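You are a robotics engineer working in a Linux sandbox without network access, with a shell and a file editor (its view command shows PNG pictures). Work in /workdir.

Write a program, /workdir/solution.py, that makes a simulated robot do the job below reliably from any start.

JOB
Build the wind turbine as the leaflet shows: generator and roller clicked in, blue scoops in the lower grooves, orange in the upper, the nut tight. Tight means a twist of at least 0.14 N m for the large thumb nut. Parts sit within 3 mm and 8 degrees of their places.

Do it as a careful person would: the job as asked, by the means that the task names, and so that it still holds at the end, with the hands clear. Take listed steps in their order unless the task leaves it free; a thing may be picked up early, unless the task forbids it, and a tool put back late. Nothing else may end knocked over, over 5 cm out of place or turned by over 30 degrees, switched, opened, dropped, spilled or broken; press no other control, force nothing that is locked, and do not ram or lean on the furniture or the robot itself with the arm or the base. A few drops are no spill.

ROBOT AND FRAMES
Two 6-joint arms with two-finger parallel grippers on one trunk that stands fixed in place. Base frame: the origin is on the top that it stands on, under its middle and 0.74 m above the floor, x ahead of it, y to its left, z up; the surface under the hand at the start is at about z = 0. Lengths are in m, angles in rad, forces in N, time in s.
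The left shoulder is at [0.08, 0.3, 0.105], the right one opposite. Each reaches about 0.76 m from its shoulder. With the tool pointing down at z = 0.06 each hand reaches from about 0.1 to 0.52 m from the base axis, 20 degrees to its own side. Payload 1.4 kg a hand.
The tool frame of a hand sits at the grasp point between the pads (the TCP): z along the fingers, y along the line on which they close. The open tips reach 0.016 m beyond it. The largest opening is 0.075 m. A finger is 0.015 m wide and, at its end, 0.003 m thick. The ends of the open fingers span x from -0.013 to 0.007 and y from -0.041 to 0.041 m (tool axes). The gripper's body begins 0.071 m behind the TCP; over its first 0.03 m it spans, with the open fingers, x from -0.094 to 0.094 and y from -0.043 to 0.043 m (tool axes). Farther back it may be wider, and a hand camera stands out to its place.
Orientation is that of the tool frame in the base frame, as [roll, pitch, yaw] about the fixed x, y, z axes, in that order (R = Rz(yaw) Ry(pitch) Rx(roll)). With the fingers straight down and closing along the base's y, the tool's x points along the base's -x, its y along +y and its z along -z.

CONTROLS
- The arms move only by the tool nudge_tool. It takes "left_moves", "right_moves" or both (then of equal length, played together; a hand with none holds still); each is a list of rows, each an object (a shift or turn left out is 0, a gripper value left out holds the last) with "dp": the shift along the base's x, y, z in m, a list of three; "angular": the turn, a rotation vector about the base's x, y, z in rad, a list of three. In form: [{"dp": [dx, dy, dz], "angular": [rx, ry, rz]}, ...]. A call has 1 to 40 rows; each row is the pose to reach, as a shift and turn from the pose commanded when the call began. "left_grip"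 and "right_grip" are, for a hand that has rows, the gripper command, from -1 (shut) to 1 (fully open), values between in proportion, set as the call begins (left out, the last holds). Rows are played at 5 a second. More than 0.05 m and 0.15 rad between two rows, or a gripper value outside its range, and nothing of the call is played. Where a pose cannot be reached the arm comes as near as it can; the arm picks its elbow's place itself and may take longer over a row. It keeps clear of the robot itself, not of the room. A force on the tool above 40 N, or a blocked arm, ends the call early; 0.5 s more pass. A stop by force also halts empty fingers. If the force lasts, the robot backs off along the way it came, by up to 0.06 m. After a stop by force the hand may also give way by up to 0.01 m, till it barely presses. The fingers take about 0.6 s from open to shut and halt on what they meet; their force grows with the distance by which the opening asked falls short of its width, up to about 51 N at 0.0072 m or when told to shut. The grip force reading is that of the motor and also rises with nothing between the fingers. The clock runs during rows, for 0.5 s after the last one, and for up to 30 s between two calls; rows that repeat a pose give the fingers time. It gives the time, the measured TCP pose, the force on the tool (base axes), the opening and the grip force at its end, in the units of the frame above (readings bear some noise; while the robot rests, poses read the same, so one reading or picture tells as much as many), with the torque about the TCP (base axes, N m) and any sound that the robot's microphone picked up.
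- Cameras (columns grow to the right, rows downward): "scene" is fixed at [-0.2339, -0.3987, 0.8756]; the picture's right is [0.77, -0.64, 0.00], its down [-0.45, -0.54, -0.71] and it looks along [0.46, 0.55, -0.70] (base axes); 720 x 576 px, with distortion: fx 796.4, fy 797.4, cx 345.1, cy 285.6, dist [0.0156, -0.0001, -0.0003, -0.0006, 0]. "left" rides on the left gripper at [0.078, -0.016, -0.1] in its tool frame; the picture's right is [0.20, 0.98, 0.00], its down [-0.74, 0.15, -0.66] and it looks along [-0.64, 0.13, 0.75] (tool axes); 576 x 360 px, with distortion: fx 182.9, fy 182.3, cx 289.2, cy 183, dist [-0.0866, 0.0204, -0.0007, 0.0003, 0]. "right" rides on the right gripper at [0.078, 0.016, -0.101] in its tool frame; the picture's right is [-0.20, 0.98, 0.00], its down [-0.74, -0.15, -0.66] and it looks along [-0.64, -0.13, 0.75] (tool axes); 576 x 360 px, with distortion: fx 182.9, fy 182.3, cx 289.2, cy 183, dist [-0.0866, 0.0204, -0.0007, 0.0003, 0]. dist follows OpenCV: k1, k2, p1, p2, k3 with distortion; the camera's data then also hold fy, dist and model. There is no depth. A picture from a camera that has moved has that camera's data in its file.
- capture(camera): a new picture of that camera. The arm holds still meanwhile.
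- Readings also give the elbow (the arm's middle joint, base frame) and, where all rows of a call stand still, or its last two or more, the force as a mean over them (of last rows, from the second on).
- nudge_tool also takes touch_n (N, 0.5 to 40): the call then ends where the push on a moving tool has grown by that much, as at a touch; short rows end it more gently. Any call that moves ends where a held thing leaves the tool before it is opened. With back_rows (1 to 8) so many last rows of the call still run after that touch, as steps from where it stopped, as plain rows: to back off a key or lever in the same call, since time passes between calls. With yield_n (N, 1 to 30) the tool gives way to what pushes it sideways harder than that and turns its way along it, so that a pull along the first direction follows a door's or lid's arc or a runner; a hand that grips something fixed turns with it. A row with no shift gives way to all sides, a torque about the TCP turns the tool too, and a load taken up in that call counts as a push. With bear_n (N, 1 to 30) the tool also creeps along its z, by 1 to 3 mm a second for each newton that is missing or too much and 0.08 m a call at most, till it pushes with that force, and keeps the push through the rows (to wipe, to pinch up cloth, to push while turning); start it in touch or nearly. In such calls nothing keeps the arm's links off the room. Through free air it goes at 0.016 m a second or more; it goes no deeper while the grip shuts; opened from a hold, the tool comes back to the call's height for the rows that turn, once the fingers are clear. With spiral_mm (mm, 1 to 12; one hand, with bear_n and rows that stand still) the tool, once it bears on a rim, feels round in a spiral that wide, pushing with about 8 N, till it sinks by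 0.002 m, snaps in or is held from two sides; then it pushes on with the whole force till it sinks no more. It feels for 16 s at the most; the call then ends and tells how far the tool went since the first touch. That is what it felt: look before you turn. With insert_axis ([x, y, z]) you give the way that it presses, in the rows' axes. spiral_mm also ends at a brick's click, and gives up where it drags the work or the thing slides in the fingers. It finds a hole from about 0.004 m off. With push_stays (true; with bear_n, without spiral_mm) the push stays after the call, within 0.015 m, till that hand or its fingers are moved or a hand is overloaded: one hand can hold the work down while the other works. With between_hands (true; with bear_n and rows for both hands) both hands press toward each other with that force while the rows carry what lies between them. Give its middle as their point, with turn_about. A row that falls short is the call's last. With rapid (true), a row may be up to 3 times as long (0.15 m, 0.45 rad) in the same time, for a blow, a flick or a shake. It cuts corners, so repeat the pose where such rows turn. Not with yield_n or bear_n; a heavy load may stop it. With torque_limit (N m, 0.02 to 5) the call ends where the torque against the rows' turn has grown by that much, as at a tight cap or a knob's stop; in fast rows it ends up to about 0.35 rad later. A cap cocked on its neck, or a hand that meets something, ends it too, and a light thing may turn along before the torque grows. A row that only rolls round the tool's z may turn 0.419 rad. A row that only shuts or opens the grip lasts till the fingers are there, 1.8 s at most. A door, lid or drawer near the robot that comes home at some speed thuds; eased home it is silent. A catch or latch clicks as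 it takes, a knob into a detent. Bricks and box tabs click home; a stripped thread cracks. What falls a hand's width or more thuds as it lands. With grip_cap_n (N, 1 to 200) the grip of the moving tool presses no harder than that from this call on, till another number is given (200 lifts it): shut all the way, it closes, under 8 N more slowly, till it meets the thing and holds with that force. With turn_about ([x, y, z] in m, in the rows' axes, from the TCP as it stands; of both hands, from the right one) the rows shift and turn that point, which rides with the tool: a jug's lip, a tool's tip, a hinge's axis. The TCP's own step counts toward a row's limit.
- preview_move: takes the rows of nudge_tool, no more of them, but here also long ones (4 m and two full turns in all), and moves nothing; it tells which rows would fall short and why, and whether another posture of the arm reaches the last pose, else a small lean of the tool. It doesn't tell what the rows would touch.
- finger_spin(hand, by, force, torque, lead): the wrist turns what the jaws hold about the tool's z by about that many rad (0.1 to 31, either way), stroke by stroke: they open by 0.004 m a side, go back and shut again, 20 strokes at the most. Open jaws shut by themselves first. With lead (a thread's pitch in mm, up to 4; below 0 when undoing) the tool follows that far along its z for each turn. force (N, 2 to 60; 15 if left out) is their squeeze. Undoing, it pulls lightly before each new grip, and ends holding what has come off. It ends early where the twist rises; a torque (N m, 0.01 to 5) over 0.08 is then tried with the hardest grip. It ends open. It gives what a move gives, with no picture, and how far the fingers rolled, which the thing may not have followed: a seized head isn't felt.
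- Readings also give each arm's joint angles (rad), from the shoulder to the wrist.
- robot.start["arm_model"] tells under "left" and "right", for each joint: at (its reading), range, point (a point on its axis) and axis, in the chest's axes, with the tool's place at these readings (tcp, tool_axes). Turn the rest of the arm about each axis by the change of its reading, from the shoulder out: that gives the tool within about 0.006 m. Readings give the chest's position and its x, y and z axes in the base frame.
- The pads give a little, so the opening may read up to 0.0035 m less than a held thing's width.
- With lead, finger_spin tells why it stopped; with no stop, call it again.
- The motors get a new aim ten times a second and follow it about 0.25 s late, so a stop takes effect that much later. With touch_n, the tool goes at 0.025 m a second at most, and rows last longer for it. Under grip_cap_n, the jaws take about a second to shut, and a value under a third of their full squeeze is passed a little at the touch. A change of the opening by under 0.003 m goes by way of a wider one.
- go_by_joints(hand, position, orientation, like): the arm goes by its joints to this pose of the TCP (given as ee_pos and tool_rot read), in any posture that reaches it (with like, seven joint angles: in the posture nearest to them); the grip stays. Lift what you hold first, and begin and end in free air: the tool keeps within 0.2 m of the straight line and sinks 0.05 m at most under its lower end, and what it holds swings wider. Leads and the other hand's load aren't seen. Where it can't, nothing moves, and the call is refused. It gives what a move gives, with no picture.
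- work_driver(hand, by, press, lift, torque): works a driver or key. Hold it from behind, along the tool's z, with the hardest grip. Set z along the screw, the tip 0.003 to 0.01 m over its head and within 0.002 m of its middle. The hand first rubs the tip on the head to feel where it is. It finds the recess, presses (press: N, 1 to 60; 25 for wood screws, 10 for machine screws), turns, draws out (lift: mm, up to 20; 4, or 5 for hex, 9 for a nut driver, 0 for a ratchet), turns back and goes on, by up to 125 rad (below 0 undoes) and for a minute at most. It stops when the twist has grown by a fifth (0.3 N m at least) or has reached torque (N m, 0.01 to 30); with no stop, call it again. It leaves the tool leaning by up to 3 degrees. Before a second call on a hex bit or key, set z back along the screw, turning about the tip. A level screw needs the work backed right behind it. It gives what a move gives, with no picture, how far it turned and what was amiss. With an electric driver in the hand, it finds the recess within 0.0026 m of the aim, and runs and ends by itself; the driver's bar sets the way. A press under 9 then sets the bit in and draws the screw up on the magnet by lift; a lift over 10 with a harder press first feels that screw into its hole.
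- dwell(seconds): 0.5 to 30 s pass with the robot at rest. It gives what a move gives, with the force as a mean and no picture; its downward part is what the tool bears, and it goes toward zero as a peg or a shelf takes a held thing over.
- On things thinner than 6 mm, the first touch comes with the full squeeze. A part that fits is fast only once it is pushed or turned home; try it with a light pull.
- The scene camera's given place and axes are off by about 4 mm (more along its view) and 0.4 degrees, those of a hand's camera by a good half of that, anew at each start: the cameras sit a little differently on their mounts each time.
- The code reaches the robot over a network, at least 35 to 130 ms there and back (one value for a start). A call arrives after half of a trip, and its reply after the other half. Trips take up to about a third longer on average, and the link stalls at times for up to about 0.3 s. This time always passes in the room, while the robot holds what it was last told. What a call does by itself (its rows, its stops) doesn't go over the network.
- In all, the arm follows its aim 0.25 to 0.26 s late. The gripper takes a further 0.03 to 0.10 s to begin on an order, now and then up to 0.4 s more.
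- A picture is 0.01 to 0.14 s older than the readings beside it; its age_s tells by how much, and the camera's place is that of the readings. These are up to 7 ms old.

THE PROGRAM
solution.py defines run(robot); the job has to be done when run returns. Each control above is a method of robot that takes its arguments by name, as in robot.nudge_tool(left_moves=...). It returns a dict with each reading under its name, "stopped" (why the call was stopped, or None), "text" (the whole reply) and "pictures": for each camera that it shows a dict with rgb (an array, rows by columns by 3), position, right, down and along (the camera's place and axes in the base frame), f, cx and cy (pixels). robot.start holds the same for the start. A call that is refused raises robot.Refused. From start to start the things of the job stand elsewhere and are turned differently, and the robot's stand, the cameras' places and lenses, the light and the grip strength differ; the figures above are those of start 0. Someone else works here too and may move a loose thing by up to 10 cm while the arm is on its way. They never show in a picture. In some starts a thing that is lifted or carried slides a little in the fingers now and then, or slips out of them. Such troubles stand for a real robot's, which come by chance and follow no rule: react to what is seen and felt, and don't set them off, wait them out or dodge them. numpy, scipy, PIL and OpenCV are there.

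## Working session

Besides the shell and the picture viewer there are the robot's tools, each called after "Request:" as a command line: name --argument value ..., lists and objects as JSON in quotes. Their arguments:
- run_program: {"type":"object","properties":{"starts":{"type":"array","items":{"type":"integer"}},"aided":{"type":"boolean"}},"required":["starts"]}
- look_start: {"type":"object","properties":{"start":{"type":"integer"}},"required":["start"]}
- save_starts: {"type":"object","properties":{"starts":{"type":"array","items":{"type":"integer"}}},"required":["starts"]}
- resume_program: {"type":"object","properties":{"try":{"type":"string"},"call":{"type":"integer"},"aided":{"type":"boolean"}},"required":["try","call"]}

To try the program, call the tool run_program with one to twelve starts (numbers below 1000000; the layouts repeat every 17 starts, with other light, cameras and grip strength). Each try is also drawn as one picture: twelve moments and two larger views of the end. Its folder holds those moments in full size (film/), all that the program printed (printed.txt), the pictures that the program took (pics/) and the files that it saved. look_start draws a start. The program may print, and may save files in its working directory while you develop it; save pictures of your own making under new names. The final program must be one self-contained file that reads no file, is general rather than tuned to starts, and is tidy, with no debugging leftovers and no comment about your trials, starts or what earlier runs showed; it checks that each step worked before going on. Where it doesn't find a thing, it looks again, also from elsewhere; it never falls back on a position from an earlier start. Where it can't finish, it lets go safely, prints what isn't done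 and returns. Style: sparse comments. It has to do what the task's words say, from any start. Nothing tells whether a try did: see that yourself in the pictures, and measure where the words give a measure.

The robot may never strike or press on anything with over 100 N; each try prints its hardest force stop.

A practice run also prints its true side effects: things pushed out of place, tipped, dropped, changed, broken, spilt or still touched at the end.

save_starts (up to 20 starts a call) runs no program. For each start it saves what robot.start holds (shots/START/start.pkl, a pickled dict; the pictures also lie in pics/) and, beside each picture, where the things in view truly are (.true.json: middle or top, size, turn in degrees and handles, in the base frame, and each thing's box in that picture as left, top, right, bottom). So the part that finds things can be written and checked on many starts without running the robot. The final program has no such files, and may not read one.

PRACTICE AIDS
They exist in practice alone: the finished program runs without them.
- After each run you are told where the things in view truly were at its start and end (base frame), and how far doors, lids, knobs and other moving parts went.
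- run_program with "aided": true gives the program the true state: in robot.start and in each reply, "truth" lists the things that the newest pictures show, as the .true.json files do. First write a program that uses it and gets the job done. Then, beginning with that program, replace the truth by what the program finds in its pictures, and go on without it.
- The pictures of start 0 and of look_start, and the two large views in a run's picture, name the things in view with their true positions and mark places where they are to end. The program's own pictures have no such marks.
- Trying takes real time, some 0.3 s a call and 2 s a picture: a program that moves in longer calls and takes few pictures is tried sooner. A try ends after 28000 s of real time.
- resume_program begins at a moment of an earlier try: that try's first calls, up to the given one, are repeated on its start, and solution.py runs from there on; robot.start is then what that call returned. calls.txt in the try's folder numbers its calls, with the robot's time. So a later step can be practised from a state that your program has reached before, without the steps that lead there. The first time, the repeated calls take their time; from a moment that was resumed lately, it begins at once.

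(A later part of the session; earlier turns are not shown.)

```bash
cd /workdir && diff -r dev_064 dev -x __pycache__; cat tmp/t84.py; cat tmp/cmp2.py
```

```text
diff -r -x __pycache__ dev_064/b_shapes.py dev/b_shapes.py
208a209
> SCOOPS = ('blue', 'orange')
diff -r -x __pycache__ dev_064/c_vision.py dev/c_vision.py
150c150,154
<         profile = np.einsum('nkc,nc,n->nk', strip, probe, np.clip(dimmed_by, 1, 2.2))
---
>         # Hues beyond the expected two are cut off: from grey to orange is the same step as from blue to grey.
>         low, high = np.einsum('snc,nc->sn', SHADES[paints[:, good], 1:], probe[:, 1:])[..., None]
>         hue = np.clip(np.einsum('nkc,nc->nk', strip[..., 1:], probe[:, 1:]),
>                       low - np.abs(low) - 0.15, high + np.abs(high) + 0.15)
>         profile = (hue + strip[..., 0] * probe[:, :1]) * np.clip(dimmed_by, 1, 2.2)[:, None]
diff -r -x __pycache__ dev_064/e_find.py dev/e_find.py
6d5
< SCOOPS = ('blue', 'orange')
diff -r -x __pycache__ dev_064/h_plan.py dev/h_plan.py
15c15
<     'blue': Hold(2, 42, 30, (30, 7, 40, 20, 0), (50, 60)),
---
>     'blue': Hold(2, 42, 30, (30, 4, 40, 20, 8, 0), (50, 60)),
diff -r -x __pycache__ dev_064/i_job.py dev/i_job.py
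20c20
< def notice_shift(cell, views, things, guesses, wide, tolerated=NARROW):
---
> def notice_shift(cell, views, things, guesses, wide, tolerated=NARROW, sought=WIDE):
24c24
<     def refit(state, cov, reaches=NARROW):
---
>     def refit(state, cov, reaches):
27c27,28
<         return sum(o.evidence for o in outlines), agrees(outlines, None, 0.6), part.state
---
>         found, count = matched(outlines)
>         return sum(o.evidence for o in outlines) * found / max(count, 1), agrees(outlines, None, 0.6), part.state
30c31
<     evidence, fits, state = max((refit(guess, wide) for guess in guesses), key=lambda result: result[0])
---
>     evidence, fits, state = max((refit(guess, wide, sought) for guess in guesses), key=lambda result: result[0])
45c46,47
<         notice_shift(arm.cell, views[:1], [part], slides, grip_doubt(part, 0.8, 0.3, 4, 1, 2.5, 4))
---
>         sway = 2.5 if part.kind in SCOOPS else 1
>         notice_shift(arm.cell, views[:1], [part], slides, grip_doubt(part, 0.8, 0.3, 4, sway, 2.5, 5))
195c197,204
<         return effort(self.arm, poses, rises, obstacles, release_gap(self.kind), slack).reshape(len(holds), -1)
---
>         costs = effort(self.arm, poses, rises, obstacles, release_gap(self.kind), slack).reshape(len(holds), -1)
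>         return costs + [[self.kind in SCOOPS and self.hides_ends(seat, grasp) for seat in self.seats] for grasp in holds]
> 
>     def hides_ends(self, seat, grasp):
>         """Whether the hand's camera would see neither end of a scoop at this seat."""
>         eye = (seat.world @ grasp)(self.arm.camera.state.p)
>         sight = seat.world(np.array([(0, 18, 35), (0, -18, 35)]) * MM) - eye
>         return np.all(cast(self.plates, eye, unit(sight))[0] < norm(sight))
208a218,221
>     def allow_knock(self):
>         self.cell.belief.loosen(self.part, grip_doubt(self.part, 0.1, 0.15, 0.2, 0.4, 0.4, 1))
>         self.allow_spin()
> 
212c225
<         return notice_shift(self.cell, views, tier, guesses, doubt(0.01, yaw=8), tolerated=(2,))
---
>         return notice_shift(self.cell, views, tier, guesses, doubt(0.01, yaw=8), tolerated=(2,), sought=NARROW)
226a240,248
>     def beside_groove(self):
>         """Whether a scoop that has gone down is seen to stand on the plate instead of in its groove."""
>         if self.kind not in SCOOPS:
>             return False
>         self.allow_knock()
>         observe(self.arm)
>         note(self, 'seen')
>         return norm(self.offset()[:2]) > 3.5 * MM
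> 
231c253
<         for along, across in SEARCH:
---
>         for count, (along, across) in enumerate(SEARCH):
234c256,257
<             observe(arm)
---
>             if self.part in observe(arm, scene=count > 0) and self.kind in SCOOPS:
>                 break
240c263
<             if self.offset()[2] < self.depth - 0.6 * dip or self.clicked():
---
>             if self.offset()[2] < self.depth - 0.6 * dip and not self.beside_groove() or self.clicked():
243,244c266
<             self.cell.belief.loosen(arm.held, grip_doubt(arm.held, 0.3, 0.1, 0.5, 0.3, 1.5, 1))
<             self.allow_spin()
---
>             self.allow_knock()
"""t84.py PATTERN [n]: tracks the saved held parts; with n, from so many shaken priors"""
import sys,os,glob;sys.path.insert(0,os.environ.get('DEV','/workdir/dev'));os.chdir('/workdir/tmp/f')
from x_dev import *
import x_dev,i_job
ims=[];S={};N=int(sys.argv[2]) if len(sys.argv)>2 else 0;rng=np.random.default_rng(1)
def look(self,*views,reaches=NARROW):
    o,odd=x_dev._update(self,views,reaches);S['m']=matched([x for x in o if x.view is views[0]],self.arms[0].held)
    if os.environ.get('PIC'):
        x=Outline(views[0],self.arms[0].held,self.scene(views[0]),2)
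        ims.append(overlay(views[0],o+[x],3)[::-1,::-1][450:930,660:1080])
    return odd
Cell.look=look;i_job.debug=lambda *a:S.__setitem__('slid',S['slid']+a[0][0])
class R:
    n=t=0
    def capture(s,camera): return s.rs[camera=='scene']
for f in sorted(glob.glob('/workdir/tmp/held/'+sys.argv[1]+'*.pkl')):
  blob,looks=pickle.load(open(f,'rb'))
  for trial in range(N or 1):
    cell=pickle.loads(blob);r=cell.robot=R();arm=cell.arms[0];h=arm.held;k=0;S['slid']=''
    cell.__dict__.setdefault('lost',[])
    for t in cell.things(): t.shape=SHAPES[t.kind]
    if trial: h.state=h.state.plus(grip_motions(h)@(rng.normal(size=6)*(1,.4,1,1,1.5,3)))
    for reply,reach,scene,a,b,who in looks:
        if who=='set_down' or k>=int(os.environ.get('K',12)): break
        for x in cell.arms: x.read(reply)
        r.rs=a,b;r.truth=a.get('truth') or []
        if who=='approach' or k:
            for p in cell.fitted:
                if p.kind=='plate': cell.belief.loosen(p,doubt(.1,0,0,3))
        if k: cell.belief.loosen(h,grip_doubt(h,*(eval(os.environ.get('KNOCK','0')) or getattr(i_job,'KNOCK',(0.1, 0.15, 0.2, 0.4, 0.4, 1)))))
        if who=='enter' and not k and os.environ.get('JOLT'): h.state=h.state.plus(grip_motions(h)@(rng.uniform(-1,1,6)*eval(os.environ['JOLT'])+(0,0,eval(os.environ['JOLT'])[2]*.8,0,0,0)))
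        observe(arm,reach,scene)
        if who=='enter':
            k+=1;x=truth_of(cell,h)
            if not x: continue
            T=rot_z(-arm.tool.world.yaw);e=T@(h.world((.009,0,.026))-gauge(cell)-x['centre'])*1e3
            print(f.split('/')[-1][:-4],k,'err',f1(e),'yaw',round(wrap(h.world.yaw-true_pose(x).yaw,2*np.pi)/DEG,1),'tilt',x['tilt'],'lean',f1((T@h.world.R[:,2])[:2]/DEG),'found',*S['m'],'grasp',round(np.arccos(-h.state.R[2,2])/DEG),round(heading(h.state.inv()((0.004,0,0.016)))/DEG),S['slid'],flush=True)
if ims: cv2.imwrite('/workdir/tmp/a.png',cv2.resize(np.hstack(ims[:6])[...,::-1],None,fx=.65,fy=.65,interpolation=cv2.INTER_AREA))
import re,sys,numpy as np
for f in sys.argv[1:]:
    R=[l.split() for l in open(f) if ' err ' in l]
    v=np.array([[r[1],*r[3:6],r[7],r[9],*r[11:13],*r[14:16],r[17]] for r in R],float);dt=np.hypot(v[:,6],v[:,7])-v[:,5]
    for name,m in (('first',v[:,0]==1),('later',v[:,0]>1)):
        if m.any(): print(f,name,m.sum(),'rms along/across/z/yaw',np.sqrt((v[m,1:5]**2).mean(0)).round(2),'tilt',np.sqrt((dt[m]**2).mean()).round(2),'>1.5mm',(np.hypot(v[m,1],v[m,2])>1.5).sum(),'>2.5',(np.hypot(v[m,1],v[m,2])>2.5).sum(),'odd',(v[m,9]==0).sum(),'share',(v[m,8].sum()/v[m,9].sum()).round(3),'slid',sum(len(r)>19 for r,k in zip(R,m) if k))
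    for lo,hi in ((0,14),(14,34),(34,60)):
        m=(v[:,0]==1)&(v[:,10]>=lo)&(v[:,10]<hi)
        if m.any() and len(sys.argv)<4: print('   tilt',lo,hi,m.sum(),'mean',v[m,1:5].mean(0).round(2),'sd',v[m,1:5].std(0).round(2),'count',np.percentile(v[m,9],(0,25,50,75)))
```

```bash
cd /workdir && sed -n 330,540p dev/i_job.py; cat dev/c_vision.py
```

```text
        cell.fitted.append(self.part)
        self.let_go()
        if dropped and self.kind in CLICKERS and not self.clicked():
            self.disown()

    def let_go(self):
        """Opens the fingers; round a scoop they ease first, or it springs back and kicks the plate round."""
        if self.kind in SCOOPS:
            self.arm.grip(0, 2)
        self.arm.grip(release_gap(self.kind))
        self.cell.belief.assume(self.part, self.play_in_seat())
        self.allow_spin()

    def play_in_seat(self):
        return doubt(0.4, 1.5, 2, 5) if self.kind in SCOOPS else doubt(0.2, 1.5, 0.3, 5)

    def clicked(self):
        return self.kind in CLICKERS and self.cell.clicks > CLICKERS.index(self.kind)

    def regrip(self, squeeze):
        """Shuts the fingers on the placed part, if it is there."""
        self.arm.grip(0, squeeze)
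        if not between_pads(self.arm, self.kind):
            self.arm.grip(open_gap(self.kind))
            self.arm.lift(0.03)
            self.disown()

    def disown(self):
        """Counts the part as loose again, so that it is sought and taken anew."""
        cell, part = self.cell, self.part
        part.state, part.parent = part.world, None
        cell.fitted.remove(part)
        cell.loose.append(part)
        cell.belief.assume(part, doubt(2, 3, 2, 8))
        observe(self.arm, WIDE, scene=True)
        raise Setback(f'the {self.kind} is not in its seat')

    def click_in(self):
        """Presses the part till it clicks, taking it a little higher each time."""
        arm = self.arm
        for _ in range(3):
            if self.clicked():
                return
            arm.lift(2 * MM, 0.01)
            self.regrip(HOLDS[self.kind].squeeze)
            start = arm.aim
            for push in np.arange(2, 15, 2) * MM:
                if not self.clicked() and arm.force[2] < 26:
                    arm.play(arm.ramp(start.raised(-push), 0.01) + [start.raised(-push)])
            note(self, 'pressed')
            arm.play([arm.aim] + arm.ramp(start, 0.02) + [start], release_gap(self.kind))

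    def stroke(self, grasp):
        """Aims that turn the nut clockwise as far as the arm can follow."""
        seats = [self.seats[i] for i in sweep(self.efforts([grasp])[0])]
        yaws = np.unwrap([seat.world.yaw for seat in seats])
        axis = np.r_[self.seat.world.p[:2], self.part.world.p[2] - MM]
        return [self.arm.aim_for(upright(axis, yaw) @ grasp) for yaw in np.arange(yaws[0], yaws[-1] - 0.05, -0.13)]

    def screw_on(self):
        """Runs the nut down stroke by stroke and tightens it. Free strokes show the joints' own friction."""
        arm, nut, idle, firm = self.arm, self.part, [IDLE_TWIST], False
        for count in range(70):
            aims = self.stroke(grasp_pose(2 * MM * UP, 0, 35 * DEG))
            arm.play([arm.aim] * 2 + arm.ramp(min(aims, key=lambda aim: norm(aim.minus(arm.aim))), 0.05), 0.042)
            if self.tight:
                return
            arm.play([aim for aim in aims[::-1] if aim.minus(arm.aim)[5] > 0] + aims[:1])
            if firm or count % 5 == 0:
                self.cell.belief.loosen(nut, doubt(0, 1, 0, 0))
                observe(arm)
                note(self, 'stroke')
            self.regrip(40 if firm else 25)
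            if firm:
                self.tight = self.tighten(aims, np.median(idle))
            else:
                firm = bool(arm.play(aims, torque_limit=0.15)['stopped']) or arm.torque[2] > np.median(idle) + 0.12
                idle.append(arm.torque[2])
                nut.state = nut.state.raised(-PITCH * 0.13 * (len(aims) - 1) / (2 * np.pi))
        arm.grip(0.042)
        raise Setback('the nut did not get tight')

    def tighten(self, aims, idle):
        """Turns on in small steps till the twist, less the joints' own friction, is well over what is asked."""
        for before, after in zip(aims, aims[1:]):
            for share in (1 / 3, 2 / 3, 1):
                if self.arm.play([before.plus(share * after.minus(before))])['stopped']:
                    return False
                debug('twist', self.arm.torque[2], idle)
                if self.arm.torque[2] > idle + TIGHT_TWIST:
                    return True
        return False

    def check(self):
        """Draws the hand back and makes sure that the part shows in its seat."""
        arm, part = self.arm, self.part
        for rise in (hover_height(self.kind), 0.02):
            arm.lift(rise)
            views = [self.cell.view(arm), self.cell.view()]
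            for plate in self.plates if self.kind in SCOOPS else ():
                self.has_spun(plate, views)
            odd = self.cell.look(*views)
            off = part.state.minus(self.seat.state)
            debug('let go', part.kind, part in odd, off / np.repeat([MM, DEG], 3))
            shows = part not in odd and norm(off[:3]) < 2.5 * MM and norm(off[3:5]) < 7 * DEG
            if self.clicked() if self.kind in CLICKERS else shows:
                return
            self.cell.belief.assume(part, self.play_in_seat())
        debug('CHECK FAILED')
        if self.threaded or self.tight:
            part.state = self.seat.state
            print(f'The {self.kind} is on the shaft, but could not be seen to sit at its height.')
        else:
            self.disown()

    def square_tier(self):
        """Takes a tier's last scoop again if its plate has been knocked askew."""
        arm, (costs, holds) = self.arm, zip(*grasps(self.kind))
        for _ in range(4):
            efforts = self.efforts(holds)[:, 0] + costs
            debug('askew', round(self.misturn() / DEG), efforts.min().round(1))
            if abs(self.misturn()) < 1.5 * PLATE_PLAY or np.isinf(efforts.min()):
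                break
            self.grasp = holds[efforts.argmin()]
            arm.travel(self.over(0.02))
            observe(arm)
            arm.slide(self.over(0.015), 0.02)
            arm.sink(PINCH, self.over(MM)(PINCH))
            arm.grip(0, 10)
            if between_pads(arm, self.kind):
                self.true_up()
            self.let_go()
            self.check()
        if abs(self.misturn()) > 2 * PLATE_PLAY:
            print(f'The plate with the {self.kind} scoops is left turned by {abs(self.misturn()) / DEG:.0f} degrees.')

    def run(self):
        troubled = self.tried or any(old.kind == self.kind for old in self.cell.lost)
        self.cell.maybe_fallen, self.tried = self.kind if troubled else None, True
        if self.part not in self.cell.fitted:
            self.place()
        if self.kind == 'nut':
            self.screw_on()
        elif self.kind in CLICKERS:
            self.click_in()
        self.check()
        if self.kind in SCOOPS and len(self.seats) == 1:
            self.square_tier()


def sweep(costs):
    """The numbers of the easy turns next to the easiest, in clockwise order."""
    easy, first, last = costs < costs.min() + 1.5, costs.argmin(), costs.argmin()
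    while easy[(first + 1) % len(costs)] and first - last < 5:
        first += 1
    while easy[last - 1] and first - last < 10:
        last -= 1
    return np.arange(first, last - 1, -1) % len(costs)


def persist(cell, action, patience=12):
    for arm in cell.arms:
        arm.shunned.clear()
    while True:
        try:
            for arm in cell.arms:
                if arm.held and arm.stopover:
                    set_down(arm)
            return action()
        except (Setback, cell.robot.Refused) as trouble:
            patience -= 4 if isinstance(trouble, Unseen) else 1
            if patience <= 0:
                raise
            print(f'Trying again: {trouble}.')


def withdraw(cell):
    """Empties the hands, on a free spot or else on whatever is below, and takes them away."""
    for arm in cell.arms:
        with contextlib.suppress(Setback, cell.robot.Refused):
            if arm.held:
                set_down(arm)
        try:
            if arm.held:
                arm.play(arm.ramp(arm.aim.raised(-arm.held.world.p[2]), 0.025), touch_n=8)
                arm.held = None
                arm.grip(arm.opening)
            cell.park(arm)
        except (Setback, cell.robot.Refused) as trouble:
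            print(f'The {arm.hand} arm stays where it is: {trouble}.')


def run(robot):
    cell, done = Cell(robot), 0
    try:
        persist(cell, cell.explore)
        for step in LEAFLET:
            persist(cell, Step(cell, *step).run)
            done += 1
    except (Setback, robot.Refused) as trouble:
        print(f'Stopped: {trouble}. Not fitted:', ', '.join(step[0] for step in LEAFLET[done:]))
    withdraw(cell)
from b_shapes import *


# ------------------------------------------------------------------ vision

def twists_about(points, axes):
    """Motions (shift at the origin, turn) of unit turns about these axes, one a column."""
    return np.hstack([np.cross(points, axes), axes]).T


class Node:
    """A frame within its parent's frame; one of a kind has that kind's shape."""

    def __init__(self, pose, parent=None, kind=None):
        self.state, self.parent, self.kind, self.shape = pose, parent, kind, SHAPES.get(kind)

    @property
    def world(self):
        return self.parent.world @ self.state if self.parent else self.state

    def chain(self):
        return [self] + (self.parent.chain() if self.parent else [])

    def correct(self, state, step):
        self.state = state.plus(step)

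    def twists(self):
        axes = self.parent.world.R if self.parent else np.eye(3)
        return np.hstack([np.vstack([axes, 0 * axes]), twists_about(self.world.p, axes.T)])


def doubt(xy, z=0.01, lean=0.01, yaw=0.01):
    """Covariance of a pose from standard deviations in mm and degrees."""
    return np.diag(np.square([xy * MM, xy * MM, z * MM, lean * DEG, lean * DEG, yaw * DEG]))


def camera_pose(picture):
    u, _, vt = np.linalg.svd(np.array([picture['right'], picture['down'], picture['along']]).T)
    return Pose(picture['position'], u @ vt)


class View:
    """A white-balanced picture in opponent colours, with its lens and its camera's frame."""

    def __init__(self, picture, node):
        self.node = node
        self.focal = np.array([picture['f'], picture.get('fy', picture['f'])])
        self.centre = np.array([picture['cx'], picture['cy']])
        self.dist = np.array(picture.get('dist', np.zeros(5)), float)
        rgb = np.asarray(picture['rgb'], np.float32)
        coarse = cv2.resize(rgb, None, fx=0.125, fy=0.125, interpolation=cv2.INTER_AREA).reshape(-1, 3)
        coarse = coarse[coarse.mean(1) >= 0.7 * np.percentile(coarse.mean(1), 70)]
        tint = np.median(coarse / (coarse.mean(1, keepdims=True) + 1e-3), axis=0)
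        self.image = cv2.transform(rgb, OPPONENT * np.float32(140 / np.median(coarse.mean(1)) / tint))
        self.limits = np.array(rgb.shape[1::-1]) - 1

    def project(self, points):
        q = self.node.world.local(points)
        z = np.maximum(q[..., 2], 0.3 * norm(q) + 1e-9)
        x, y = q[..., 0] / z, q[..., 1] / z
        k1, k2, p1, p2, k3 = self.dist
        rr = x * x + y * y
        k = 1 + rr * (k1 + rr * (k2 + rr * k3))
        return np.stack([x * k + 2 * p1 * x * y + p2 * (rr + 2 * x * x),
                         y * k + p1 * (rr + 2 * y * y) + 2 * p2 * x * y], -1) * self.focal + self.centre

    def rays(self, pixels):
        flat = cv2.undistortPointsIter(((pixels - self.centre) / self.focal).reshape(-1, 1, 2), np.eye(3), self.dist,
                                       None, None, (cv2.TERM_CRITERIA_COUNT, 12, 0))[:, 0]
        return unit(np.c_[flat, np.ones(len(flat))]) @ self.node.world.R.T

    def inside(self, pixels, margin=2.0):
        return np.all((pixels >= margin) & (pixels <= self.limits - margin), axis=-1)

    def scale(self, point):
        """Length that one pixel covers at this point."""
        return max(self.node.world.local(point)[2], 0.03) / self.focal[0]


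def sample(image, pixels, method=cv2.INTER_LINEAR):
    flat = np.asarray(pixels, np.float32).reshape(-1, 2)
    padded = np.zeros((len(flat) // 1024 + 1, 1024, 2), np.float32)
    padded.reshape(-1, 2)[:len(flat)] = flat
    values = cv2.remap(image, padded, None, method, borderMode=cv2.BORDER_REPLICATE)
    return values.reshape(-1, *image.shape[2:])[:len(flat)].reshape(pixels.shape[:-1] + image.shape[2:])


def cast(things, eye, rays):
    """Distance to the first of the things that each ray meets, and the paint there."""
    depth, paint = np.full(len(rays), np.inf), np.zeros(len(rays), int)
    for thing in things:
        pose = thing.world
        middle = pose(thing.shape.middle) - eye
        along = np.maximum(rays @ middle, 0)
        near = np.flatnonzero(middle @ middle - along ** 2 < thing.shape.size ** 2)
        own_eye, own_rays = pose.local(eye), rays[near] @ pose.R
        for solid in thing.shape.solids if len(near) else ():
            t = solid.depth(own_eye, own_rays)
            closer = t < depth[near]
            depth[near[closer]], paint[near[closer]] = t[closer], solid.paint
    return depth, paint


EDGE_NOISE = 0.5


class Outline:
    """The visible edges of a thing in a view, each with the likeliest steps in colour across it."""

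    def __init__(self, view, thing, scene, reach):
        self.view, self.thing, self.count, self.found = view, thing, 0, 0
        self.in_hand = view.node.parent and thing.parent is view.node.parent
        pose, eye = thing.world, view.node.world.p
        step = 3 * view.scale(pose(thing.shape.middle))
        curves = [c for solid in thing.shape.solids for c in solid.curves(pose.local(eye), step)]
        if not curves:
            return
        points, tangents, outs = (np.vstack(part) for part in zip(*curves))
        pixels = view.project(pose(points))
        keep = np.flatnonzero(view.inside(pixels, 3))
        sight = pose(points[keep] + 0.2 * MM * outs[keep]) - eye
        keep = keep[cast(scene, eye, unit(sight))[0] > norm(sight) - 0.1 * MM]
        if not len(keep):
            return
        pixels = pixels[keep]
        along = unit(view.project(pose(points[keep] + 0.1 * MM * tangents[keep])) - pixels)
        across = along[:, ::-1] * (1, -1)
        paints = cast(scene, eye, view.rays(np.vstack([pixels - across, pixels + across])))[1].reshape(2, -1)
        change = SHADES[paints[1]] - SHADES[paints[0]]
        coloured = norm(change[:, 1:]) > 20
        shiny = (paints == PAINT['steel']).any(0) & (np.abs(change[:, 0]) < 65) & ~coloured
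        good = (paints[0] != paints[1]) & (coloured | shiny | (np.abs(change[:, 0]) > 30))
        good &= (paints != PAINT['unknown']).all(0)
        good &= (paints != PAINT['print']).all(0) | (paints == PAINT['black']).any(0)
        if not good.any():
            return
        change[shiny, 0] = 45
        # Coloured things are told by their hue, as their own shadows would pass for steps in brightness.
        probe = change * np.where(coloured[:, None], (0.25 if self.in_hand else 0.01, 1, 1), (1, 0, 0))
        probe = (probe / np.maximum(np.sum(probe * change, 1, keepdims=True), 1))[good]
        self.index = keep[good]
        self.points, self.across, self.count = points[keep[good]], across[good], int(good.sum())
        beside = view.project(pose(self.points + MM * outs[keep[good]])) - pixels[good]
        self.outward = np.sign(np.sum(beside * self.across, 1))
        offsets = np.arange(-reach - 1, reach + 1.01, 0.5)
        grid = pixels[good, None] + offsets[:, None] * self.across[:, None]
        strip = sample(view.image, np.array([grid + k * along[good, None] for k in (-1, 0, 1)]), cv2.INTER_CUBIC)
        strip = strip.mean(0)
        dimmed_by = SHADES[paints[:, good], 0].min(0) / np.maximum(strip[..., 0].min(1), 1) * coloured[good]
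        # Hues beyond the expected two are cut off: from grey to orange is the same step as from blue to grey.
        low, high = np.einsum('snc,nc->sn', SHADES[paints[:, good], 1:], probe[:, 1:])[..., None]
        hue = np.clip(np.einsum('nkc,nc->nk', strip[..., 1:], probe[:, 1:]),
                      low - np.abs(low) - 0.15, high + np.abs(high) + 0.15)
        profile = (hue + strip[..., 0] * probe[:, :1]) * np.clip(dimmed_by, 1, 2.2)[:, None]
        slope = (profile[:, 3:] + profile[:, 2:-1] - profile[:, 1:-2] - profile[:, :-3]) / 2
        slope = np.where(shiny[good, None], np.abs(slope), slope)
        before, here, after = slope[:, :-2], slope[:, 1:-1], slope[:, 2:]
        strength = np.where((here >= before) & (here > after) & (here > 0.06), here, 0)
        where = offsets[2:-3] + 0.25 + 0.25 * (after - before) / np.maximum(2 * here - before - after, 1e-6)
        best = np.argsort(-strength, axis=1)[:, :3]
        strength = np.take_along_axis(strength, best, 1)
        self.contrast, self.strength = strength, strength / np.maximum(strength[:, :1], 0.2)
        self.steps = np.take_along_axis(where, best, 1) + np.sum(pixels[good] * self.across, 1, keepdims=True)

    def misfit(self, slack):
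        """Misses (pixels), their weights, and their gradients for a motion of the thing."""
        points = self.thing.world(self.points)
        seen = np.sum(self.view.project(points + 1e-5 * np.eye(4, 3)[:, None]) * self.across, -1)
        misses = seen[3][:, None] - self.steps
        trust = self.strength ** 2 / (1 + (misses / slack) ** 2) ** 2
        rows, pick = np.arange(self.count), trust.argmax(1)
        self.miss, self.weight = misses[rows, pick], trust[rows, pick]
        self.found = int(np.sum((np.abs(self.miss) < 1.0) & (self.weight > 0)))
        self.evidence = np.sum(np.minimum(self.contrast[rows, pick], 0.3) / (1 + (self.miss / 0.8) ** 4))
        gradient = (seen[:3] - seen[3]).T / 1e-5
        return self.miss, self.weight, np.hstack([gradient, np.cross(points, gradient)])

    def information(self, slack):
        """Normal equations for a motion of the thing against the camera; the last column is their right side."""
        miss, weight, gradient = self.misfit(slack)
        J = np.hstack([gradient, miss[:, None], self.across, self.outward[:, None]])
        A = J.T @ (J * weight[:, None]) / EDGE_NOISE ** 2
        # A whole outline may lie a little off or look a little too wide; that is eliminated here.
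        bias = np.square((0.3, 0.3, 0.6) if self.in_hand else (0.15, 0.15, 0.15))
        return A[:6, :7] - A[:6, 7:] @ np.linalg.solve(A[7:, 7:] + np.diag(1 / bias), A[7:, :7])


def matched(outlines, thing=None):
    """How many edge points were found, and how many should show."""
    own = [o for o in outlines if thing is None or o.thing is thing]
    return sum(o.found for o in own), sum(o.count for o in own)


def agrees(outlines, thing, share):
    """Whether this share of the thing's edges was found, or too little of it shows to tell."""
    found, count = matched(outlines, thing)
    return count < 10 or found >= share * count


class Belief:
    """One Gaussian over the errors of many frames."""

    def __init__(self):
        self.slots, self.cov = {}, np.zeros((0, 0))

    def assume(self, node, cov):
        if node not in self.slots:
            self.slots[node] = slice(len(self.cov), len(self.cov) + len(cov))
            self.cov = np.pad(self.cov, (0, len(cov)))
        self.cov[self.slots[node]] = self.cov[:, self.slots[node]] = 0
        return self.loosen(node, cov)

    def loosen(self, node, cov):
        if node.kind in ROUND:
            spin = np.r_[0, 0, 0, node.state.R[:, 2]]
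            cov = (np.eye(6) - np.outer(spin, spin)) @ cov @ (np.eye(6) - np.outer(spin, spin))
        self.cov[self.slots[node], self.slots[node]] += cov
        return self

    def forget_all_but(self, things, kinds):
        """Drops the frames of these kinds that are no longer among the things."""
        kept = {node: slot for node, slot in self.slots.items() if node.kind not in kinds or node in things}
        index = np.r_[tuple(kept.values())]
        self.cov = self.cov[np.ix_(index, index)]
        self.slots = {node: slice(*np.searchsorted(index, (slot.start, slot.stop))) for node, slot in kept.items()}

    def fade(self, node, keep, variance):
        """Keeps a share of each of the node's errors and makes the rest unknown again."""
        self.cov[self.slots[node]] *= keep[:, None]
        self.cov[:, self.slots[node]] *= keep
        self.loosen(node, np.diag(variance * (1 - keep ** 2)))
        node.correct(node.state * keep, 0)

    def attach(self, node, parent, keep):
        """Makes the node ride with a new parent. The matrix keep maps its errors to those that remain."""
        motion = self.twists(node) - self.twists(parent)
        node.state, node.parent = parent.world.inv() @ node.world, parent
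        change = np.eye(len(self.cov))
        change[self.slots[node]] = keep @ np.linalg.solve(node.twists(), motion)
        self.cov = change @ self.cov @ change.T
        return self

    def snapshot(self):
        return {node: node.state for node in self.slots}, self.cov.copy()

    def restore(self, snapshot):
        self.apply(snapshot[0], np.zeros(len(self.cov)))
        self.cov = snapshot[1].copy()

    def apply(self, states, step):
        for node, slot in self.slots.items():
            node.correct(states[node], step[slot])

    def twists(self, node):
        T = np.zeros((6, len(self.cov)))
        for link in node.chain():
            if link in self.slots:
                T[:, self.slots[link]] = link.twists()
        return T

    def fit(self, sightings, reaches, guess=0):
        """Moves the frames till the outlines match. A sighting is (view, things to match, all that may hide them)."""
        states, prior = self.snapshot()
        step, outlines = np.zeros(len(prior)) + guess, []
        self.apply(states, step)
        for reach in reaches:
            outlines = [Outline(view, thing, scene, reach) for view, things, scene in sightings for thing in things]
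            outlines = [o for o in outlines if o.count]
            for slack in (0.7, 0.45, 0.3):
                H, g = np.zeros_like(prior), np.zeros(len(prior))
                for outline in outlines:
                    A = outline.information(max(slack * reach, 0.9))
                    T = self.twists(outline.thing) - self.twists(outline.view.node)
                    H += T.T @ A[:, :6] @ T
                    g += T.T @ A[:, 6]
                cov = np.linalg.solve(np.eye(len(prior)) + prior @ H, prior)
                self.cov, step = (cov + cov.T) / 2, cov @ (H @ step - g)
                self.apply(states, step)
        return outlines
```

```bash
cd /workdir && cat dev/g_cell.py dev/e_find.py; ls tmp/held | wc -l; ls tmp/held/multi
```

```text
from f_arm import *


# ------------------------------------------------------------ the workplace

KIT = {'disc': 1, 'blue': 3, 'orange': 3, 'plate': 2, 'wheel': 1, 'generator': 1, 'nut': 1, 'roller': 1, 'bearing': 1}
# How far edges are sought from where they are expected, round by round (pixels).
NARROW, WIDE = (5, 3, 2), (10, 5, 3, 2)


class Cell:
    """What is known of the arms, the cameras and the things on the table."""

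    def __init__(self, robot):
        self.robot, self.belief = robot, Belief()
        self.scene_camera = Node(camera_pose(robot.start['pictures']['scene']))
        self.belief.assume(self.scene_camera, doubt(3.5, 4.5, 0.3, 0.3))
        self.arms = [Arm(self, hand) for hand in SIDE]
        self.fixtures, self.bounds = [Node(Pose(), None, 'trunk')], [Node(Pose(), None, 'trunk margin')]
        self.base, self.loose, self.lost, self.fitted, self.clicks = None, [], [], [], 0
        self.maybe_fallen = None

    def take(self, reply):
        for arm in self.arms:
            arm.read(reply)
        return self.listen(reply)

    def listen(self, reply):
        for line in reply['text'].splitlines():
            if line.startswith('heard'):
                self.clicks += line.count('snap') - line.count('pop')
        return reply

    def things(self):
        return [self.base] * bool(self.base) + self.fitted + self.loose + [arm.held for arm in self.arms if arm.held]

    def obstacles(self, arm=None):
        """All that stands on the table and, if an arm is given, the other arm."""
        others = [node for a in self.arms if arm not in (None, a) for node in (a.links, a.fittings, *a.fingers)]
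        standing = [self.base] * bool(self.base) + self.fitted + self.loose
        return self.fixtures + self.bounds + standing + [old for old in self.lost if self.missing(old.kind)] + others

    def scene(self, view):
        """All that may show in a view."""
        bodies = [node for arm in self.arms for node in (arm.links, arm.palm, *arm.fingers)]
        return self.fixtures + self.things() + bodies + [a.fittings for a in self.arms if a.camera is not view.node]

    def view(self, arm=None):
        name, camera = (arm.hand, arm.camera) if arm else ('scene', self.scene_camera)
        return View(self.listen(self.robot.capture(camera=name))['pictures'][name], camera)

    def sightings(self, views, things):
        return [(view, things, self.scene(view)) for view in views]

    def update(self, views, reaches=NARROW):
        """Brings the belief in line with the views; gives the outlines, and the things that are not where expected."""
        things, before = self.things(), self.belief.snapshot()
        outlines = self.belief.fit(self.sightings(views, things), reaches)
        odd = [thing for thing in things if not agrees(outlines, thing, 0.45)]
        if odd:
            self.belief.restore(before)
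            outlines = self.belief.fit(self.sightings(views, [thing for thing in things if thing not in odd]), reaches)
        for part in self.loose:
            self.belief.loosen(part, doubt(0.2, 0, 0, 2))
        return outlines, odd

    def look(self, *views, reaches=NARROW):
        """Updates the belief, gives up loose parts that have gone, and seeks the missing ones."""
        outlines, odd = self.update(views, reaches)
        for part in [part for part in self.loose if part in odd or not agrees(outlines, part, 0.85)]:
            if part in odd and not self.refit(part, views):
                self.lose(part)
            elif any(self.is_misread(part, view) for view in views):
                debug('misread', part.kind)
                self.lose(part)
        for view in views:
            self.seek(view)
        return odd

    def is_misread(self, part, view):
        base = self.base if part.kind == self.maybe_fallen else None
        return (base or part.kind in SCOOPS) and misread(view, part, self.scene(view), base)

    def refit(self, part, views):
        """Follows a loose part that has been nudged a little, if it shows there."""
        before = part.state
        outlines = Belief().assume(part, leeway(part, 4, 15)).fit(self.sightings(views, [part]), (6, 3, 2))
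        self.belief.assume(part, leeway(part, 2, 8))
        if not agrees(outlines, part, 0.65):
            part.state = before
        return part.state is not before

    def lose(self, part):
        """Gives up a part's place, but keeps clear of it till the part has been found again."""
        self.loose.remove(part)
        self.lost.append(part)

    def missing(self, kind):
        return KIT[kind] - sum(thing.kind == kind for thing in self.things())

    def seek(self, view):
        x, y, _ = self.base.world.p
        low, high = (-0.03, y - 0.46), (x + 0.36, y + 0.48)
        if view.node is not self.scene_camera:
            below = view.node.parent.world.p[:2]
            low, high = np.maximum(low, below - 0.3), np.minimum(high, below + 0.3)
        for kind in KIT:
            while self.missing(kind) and np.all(np.subtract(high, low) > 0.05):
                score, part = find(view, kind, self.scene(view), low, high)
                if kind == self.maybe_fallen and score < 0.85 and high[1] > y - 0.26:
                    # Among the other kit's parts, a fallen one can't be told apart.
                    rival = find(view, kind, self.scene(view), np.maximum(low, (-1, y - 0.31)), high, self.base)
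                    score, part = (rival[0] - 0.15, rival[1]) if rival[0] - 0.15 > score else (score, part)
                if not part or score < self.least_score(part):
                    break
                self.add_loose(part, view)

    def least_score(self, part):
        """A match has to be the better the deeper it lies among the parts of the other kit."""
        return np.interp(self.base.world.local(part.world.p)[0], (0.33, 0.45), (0.5, 0.8))

    def add_loose(self, part, view):
        self.belief.forget_all_but(self.things(), KIT)
        self.loose.append(part)
        self.lost = [old for old in self.lost if self.missing(old.kind) and norm(old.world.p - part.world.p) > 0.025]
        SHAPES['other kit'].solids[0].clearings.append(self.base.world.local(part.world.p)[:2])
        self.belief.assume(part, leeway(part, 10, 20)).fit([(view, [part], self.scene(view))], (2,))

    def find_base(self, view, least_score=0.35):
        score, base = find(view, 'base', self.scene(view), (0.1, -0.6), (0.65, 0.75))
        if score > least_score:
            self.base = base
            self.fixtures.append(Node(Pose(), base, 'leaflets'))
            self.bounds += [Node(Pose(), base, kind) for kind in ('wall', 'other kit')]
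            self.belief.assume(base, doubt(10, yaw=5))
            self.look(self.view(), reaches=NARROW if view.node is self.scene_camera else WIDE)

    def calibrate(self, arm, view):
        """The first match of a hand's view, which may be off by several degrees."""
        self.belief.fit([(view, arm.fingers, [arm.palm, *arm.fingers])], (6, 3, 2))
        before, results = self.belief.snapshot(), []
        for wrist in [(0, 0, 0), *itertools.product((-0.04, 0.04), repeat=3)]:
            guess = np.zeros(len(self.belief.cov))
            guess[self.belief.slots[arm.tool]][3:6] = wrist
            outlines = self.belief.fit([(view, self.things(), self.scene(view))], (20, 10, 5, 3), guess)
            found, count = matched(outlines)
            agreeing = sum(o.count >= 15 and o.found > 0.7 * o.count for o in outlines)
            results.append((found / max(count, 1) * (agreeing >= 2), self.belief.snapshot()))
            self.belief.restore(before)
            if results[-1][0] > 0.75:
                break
        share, best = max(results, key=lambda result: result[0])
        if share > 0.6:
            self.belief.restore(best)
            arm.calibrated = True

    def lookouts(self, arm):
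        """Postures from which the hand's camera sees the table, those that face the base first."""
        facing = heading(self.base.world.p - arm_root(arm.hand))
        for reach, height, tilt in ((0.2, 0.15, 0.1), (0.34, 0.15, 0.15), (0.27, 0.25, 0.45)):
            for turn in (0, -0.6, 0.6, -1.1, 1.1):
                posture = arm.posture(facing + turn * SIDE[arm.hand], reach, height, tilt, 0.4 * turn)
                margin = 0.02 if arm.calibrated else 0.04
                if arm.tool.room(posture) > 0.02 and arm.clearance([posture], self.obstacles(arm))[0] > margin:
                    yield posture

    def survey(self, arm, done):
        for posture in self.lookouts(arm):
            if done():
                return
            try:
                arm.go_to(posture)
            except Setback:
                continue
            self.look(self.view())
            view = self.view(arm)
            if not arm.calibrated:
                self.calibrate(arm, view)
            if arm.calibrated:
                self.look(view, reaches=WIDE)
                arm.surveys += 1

    def park(self, arm):
        if not arm.parked:
            places = ((1.2, 0.37), (1.2, 0.25), (0.9, 0.25), (0.6, 0.25), (0.3, 0.25), (0, 0.25))
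            postures = [arm.posture(bearing * SIDE[arm.hand], reach, 0.2, 0.3) for bearing, reach in places]
            arm.go_to(postures[np.minimum(arm.clearance(postures, self.obstacles(arm)), 0.05).argmax()])
            arm.parked = True

    def make_way_for(self, arm):
        self.park(self.arms[arm is self.arms[0]])

    def search(self, kind):
        """Looks round with one hand after the other till all parts of this kind are known."""
        if self.missing(kind):
            self.look(*[self.view(arm) for arm in self.arms if arm.calibrated and not arm.parked], self.view())
        for arm in self.arms:
            if self.missing(kind):
                self.make_way_for(arm)
                self.survey(arm, lambda: not self.missing(kind))
        if not any(part.kind == kind for part in self.loose):
            raise Unseen(f'no {kind} is in sight')

    def complete(self):
        return not any(self.missing(kind) for kind in KIT)

    def views_from_above(self):
        """Views for finding the base, with the arms in one high posture after another."""
        left, right = self.arms
        yield self.view()
        for arm, bearing, reach in ((right, -1.2, 0.37), (left, -0.5, 0.26), (left, 0.4, 0.26), (right, 0.5, 0.26)):
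            arm.go_to(arm.posture(bearing, reach, 0.28, 0.6))
            yield self.view()
            yield self.view(arm)
        raise Unseen('the base is not in sight')

    def explore(self):
        if not self.base:
            self.find_base(self.view(), 0.6)
        for arm in self.arms:
            arm.rise()
            arm.inch()
        views = self.views_from_above()
        while not self.base:
            self.find_base(next(views))
        self.arms.sort(key=lambda arm: norm(self.base.world.p - arm_root(arm.hand)))
        builder, helper = self.arms
        self.park(helper)
        self.look(self.view())
        self.survey(builder, lambda: builder.surveys >= 3 and self.complete())
from d_body import *


# ----------------------------------------------------------- finding parts

HUES = {'pine': (163, 210, 0.2), 'green': (135, 170, 0.35), 'blue': (230, 280, 0.33), 'orange': (41, 64, 0.45),
        'yellow': (64, 95, 0.45), 'red': (10, 42, 0.45), 'slate': (205, 295, 0.08)}
# Per kind: the paint that gives it away, that patch's height, a radius within it and radii beyond it (mm).
PATCHES = {'base': ('pine', 13, 40, 100), 'disc': ('green', 3, 45, 60), 'plate': ('white', 3, 47, 57),
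           'wheel': ('yellow', 9, 19, 31), 'blue': ('blue', 26, 6, 44), 'orange': ('orange', 26, 6, 44),
           'generator': ('slate', 13, 10, 31), 'nut': ('black', 8, 11, 26), 'roller': ('red', 6, 4, 16),
           'bearing': ('seal', 8, 7.7, 10.4, 5.2)}
# Leans at which a part may come to rest after a fall (degrees).
FALLS = {'generator': (0, 30, 90, 115, 140), 'roller': (0, 90), 'bearing': (0,), 'wheel': (0, 20),
         'plate': (0, 15), 'blue': (0, 90, -90), 'orange': (0, 90, -90), 'disc': (0, 15), 'nut': (0, 90)}
CELL = 0.0015


def paint_map(view, paint):
    """How much each pixel looks like the paint; against the table, it stands out by about 1."""
    if paint == 'seal':
        return np.log(np.maximum(view.image[..., 0], 0) + 6) / -0.175
    light, a, b = cv2.split(cv2.GaussianBlur(view.image, (0, 0), 0.7))
    light = np.maximum(light, 0) + 6
    saturation = np.hypot(a, b) / light
    if paint not in HUES:
        return np.log(light * (1 + saturation)) / -0.7 if paint == 'black' else np.log(light) / 0.22 - 4 * saturation
    low, high, least = HUES[paint]
    if paint == 'slate':
        saturation = np.minimum(saturation, 0.5 - saturation)
    hue = np.degrees(np.arctan2(b, a)) % 360
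    return np.clip(np.minimum(hue - low, high - hue) / 4 + 0.5, 0, 1) * np.clip(saturation / least - 0.5, 0, 1)


def table_grid(low, high, z):
    x, y = np.meshgrid(np.arange(low[0], high[0], CELL), np.arange(low[1], high[1], CELL), indexing='ij')
    return np.stack([x, y, np.full_like(x, z)], -1)


def in_sight(view, scene, points):
    flat = points.reshape(-1, 3)
    sight = flat - view.node.world.p
    free = cast(scene, view.node.world.p, unit(sight))[0] > norm(sight)
    return (free & view.inside(view.project(flat))).reshape(points.shape[:-1])


def bare(view, scene, grid):
    """Where on a grid nothing known covers the picture."""
    coarse, eye = grid[2::4, 2::4], view.node.world.p
    empty = np.isinf(cast(scene, eye, unit(coarse.reshape(-1, 3) - eye))[0]).reshape(coarse.shape[:2])
    return (cv2.resize(np.float32(empty), grid.shape[1::-1]) > 0.6) & view.inside(view.project(grid))


def patch_places(view, paints, kind, scene, low, high):
    """Places between two corners where a patch like the kind's shows, the likeliest first."""
    _, z, *radii = PATCHES[kind]
    beyond = max(radii)
    grid = table_grid(np.subtract(low, beyond * MM), np.add(high, beyond * MM), z * MM)
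    values = np.where(bare(view, scene, grid), sample(paints, view.project(grid)), np.float32('nan'))
    score = np.zeros_like(values)
    for way in polar(np.arange(20) * np.pi / 10, MM / CELL)[:, :2]:
        inner, *outer = (np.roll(values, np.round(r * way).astype(int), (0, 1)) for r in radii)
        score += np.nan_to_num(np.clip(inner - np.max(outer, 0), -0.6, 0.6)) / 12
    score = cv2.GaussianBlur(score, (0, 0), 0.3 if kind == 'bearing' else 1)
    score *= np.all((grid[..., :2] >= low) & (grid[..., :2] <= high), axis=-1)
    while score.max() > 0.12:
        place = grid[np.unravel_index(score.argmax(), score.shape)]
        score[norm(grid - place) < max(0.6 * beyond, 12) * MM] = 0
        yield place * (1, 1, 0)


def stencil(view, thing, margin):
    """A grid of pixels round the thing, with the thing's depth and its softened patch on it."""
    middle = thing.world(thing.shape.middle)
    reach = (thing.shape.size + margin) / view.scale(middle)
    steps = np.linspace(-reach, reach, 48)
    pixels = view.project(middle) + np.stack(np.meshgrid(steps, steps), -1)
    depth, paint = (x.reshape(48, 48) for x in cast([thing], view.node.world.p, view.rays(pixels)))
    patch = np.float32(paint == PAINT[PATCHES[thing.kind][0]])
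    return pixels, depth, cv2.GaussianBlur(patch, (0, 0), max(24 / reach, 0.5))


def slide_into_place(view, paints, thing):
    """Shifts the thing on the table to where its patch matches best; gives the match."""
    pixels, _, patch = stencil(view, thing, 20 * MM)
    template = np.float32(1.15 * patch - cv2.GaussianBlur(patch, (0, 0), 2))
    match = cv2.filter2D(sample(paints, pixels) - 0.5, -1, template, borderType=cv2.BORDER_REPLICATE)[12:37, 12:37]
    row, column = np.unravel_index(match.argmax(), match.shape)
    middle, eye = thing.world(thing.shape.middle), view.node.world.p
    ray = view.rays(view.project(middle) + pixels[row + 12, column + 12] - pixels[24, 24])[0]
    thing.state = thing.state.shifted(eye + ray * (middle - eye)[2] / ray[2] - middle)
    return match.max()


def likeness(view, paints, thing, scene):
    """How well the thing's patch shows where it should, from 0 to 1."""
    pixels, depth, patch = stencil(view, thing, 2 * MM)
    other = cast(scene, view.node.world.p, view.rays(pixels))[0].reshape(depth.shape)
    near = cv2.dilate(np.uint8(np.isfinite(depth)), np.ones((7, 7))) > 0
    shown = near & view.inside(pixels) & (depth <= other)
    least = {'black': 0.75, 'pine': 0.25}.get(PATCHES[thing.kind][0], 0.45)
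    if patch[shown].sum() <= least * patch.sum() or patch[shown].std() < 0.1:
        return 0
    (own, shared), (_, seen) = np.cov(patch[shown], sample(paints, pixels)[shown])
    return np.clip(shared / own / 0.7, 0, 1) * max(shared, 0) / np.sqrt(own * seen + 1e-12)


def seal_likeness(view, paints, bearing, scene):
    """How much of the bearing's seal shows darker than the steel on both its sides, from 0 to 1."""
    _, z, *radii = PATCHES['bearing']
    points = bearing.world(polar(np.arange(24) * np.pi / 12, np.c_[radii], z) * MM)
    seal, *steel = sample(paints, view.project(points), cv2.INTER_CUBIC)
    return max(np.mean(np.clip(3 * (seal - np.max(steel, 0)), -1, 1) * in_sight(view, scene, points[0])), 0) ** 2


def groove_pose(view, plate, scene):
    """The plate's pose, turned so that its grooves lie on the darkest lines."""
    arc = np.linspace(0.1, np.pi - 0.1, 14)
    lines = GROOVE.p + polar(arc, np.array([[17.0], [14.3], [19.7]]) * MM, GROOVE_DEPTH)
    poses = [plate.world @ upright((0, 0, 0), yaw) for yaw in np.arange(0, 360, 2) * DEG]
    points = np.array([pose(lines) for pose in poses])
    light = sample(view.image, view.project(points))[..., 0]
    darker = np.clip(light[:, 1:].min(1) - light[:, 0], -10, 30) * in_sight(view, scene, points[:, 0] + 2 * MM * UP)
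    return poses[darker.sum(1).reshape(3, -1).sum(0).argmax()]


def has_fallen(part):
    return part.world.p[2] > 2 * MM or part.world.lean > 2 * DEG


def leeway(part, shift, turn):
    """Covariance of a loose part's pose; only one that has fallen may also lie higher or lean."""
    return doubt(shift, shift / 2, turn, turn) if has_fallen(part) else doubt(shift, yaw=turn)


def overlaps(thing, scene):
    if thing.kind == 'base':
        return False
    body = thing.shape.solids[0]
    foot = thing.world(polar(body.arc(MM), body.radius - MM, 2.7 * MM)) + 3 * MM * UP * has_fallen(thing)
    return foot[:, 2].min() < 0 or any(other.shape.solids[0].distance(other.world.local(foot)).min() < 0.5 * MM
                                       for other in scene)


def settle(view, paints, thing, scene):
    """Fits the thing's outline to the view; gives the score of that match, from 0 to 1."""
    sighting = [(view, [thing], scene + [thing])]
    reach = np.clip(min(thing.shape.radius / 4, 5 * MM) / view.scale(thing.world.p), 2, 9)
    Belief().assume(thing, leeway(thing, 6, 15)).fit(sighting, (reach,))
    if thing.kind == 'plate':
        thing.state = groove_pose(view, thing, scene + [thing])
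    found, count = matched(Belief().assume(thing, leeway(thing, 6, 15)).fit(sighting, (3, 2)))
    judge = seal_likeness if thing.kind == 'bearing' else likeness
    return 0 if overlaps(thing, scene) else judge(view, paints, thing, scene) * found / max(count, 10)


def standing_poses(kind, place):
    if kind in SCOOPS:
        return [upright(place - polar(yaw, 0.008), yaw) for yaw in np.arange(0, 360, 20) * DEG]
    return [upright(place, -np.pi / 2)]


def fallen_poses(kind, place, eye, base):
    """How a fallen part may lie, on the table or on the base, if it shows at this place."""
    slab = base.shape.solids[0]
    nearer = place + (eye - place) * slab.corners[:, 2].max() / eye[2]
    spots = [place] + [nearer] * bool(slab.distance(base.world.local(nearer[None]))[0] < 0.01)
    return [resting(kind, spot, rot_z(yaw * DEG) @ rot_y(lean * DEG)) for spot in spots for lean in FALLS[kind]
            for yaw in range(0, 360 if lean or kind in SCOOPS else 1, 60 if 0 < lean < 45 else 24)]


def match_at(view, paints, kind, place, scene, base=None):
    """The best match (score, thing) for a thing that stands near a place or, if the base is given, has fallen there."""
    poses = fallen_poses(kind, place, view.node.world.p, base) if base else standing_poses(kind, place)
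    tries = [Node(pose, None, kind) for pose in poses]
    if PATCHES[kind][0] in HUES:
        tries = sorted(tries, key=lambda thing: -slide_into_place(view, paints, thing))[:max(3, len(tries) // 6)]
    return max(((settle(view, paints, thing, scene), thing) for thing in tries), key=lambda match: match[0])


def misread(view, part, scene, base=None):
    """Whether a part of the scene matches the view clearly better when it is turned another way."""
    paints, scene = paint_map(view, PATCHES[part.kind][0]), [thing for thing in scene if thing is not part]
    own = settle(view, paints, Node(part.world, None, part.kind), scene)
    score, other = match_at(view, paints, part.kind, part.world(skin(part.kind).mean(0)) * (1, 1, 0), scene, base)
    return score > max(own + 0.2, 0.75) and norm(other.world.minus(part.world)[3:]) > 25 * DEG


def find(view, kind, scene, low, high, base=None):
    """The best match (score, thing) for a thing between two corners that is not yet in the scene."""
    paints, best = paint_map(view, PATCHES[kind][0]), (0.0, None)
    places = patch_places(view, paints, kind, [thing for thing in scene if thing is not base], low, high)
    for place in itertools.islice(places, 3 if base else 8):
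        best = max(best, match_at(view, paints, kind, place, scene, base), key=lambda match: match[0])
        if best[0] > 0.85:
            break
    return best
150
blue_043_start107_348.pkl
blue_043_start107_553.pkl
blue_043_start107_636.pkl
blue_050_start151_303.pkl
blue_050_start154_366.pkl
blue_063_start183_382.pkl
blue_063_start185_339.pkl
blue_063_start185_443.pkl
blue_063_start186_261.pkl
blue_063_start187_265.pkl
blue_063_start187_360.pkl
blue_063_start190_359.pkl
blue_063_start197_575.pkl
blue_064_start209_0.pkl
orange_046_start139_655.pkl
```

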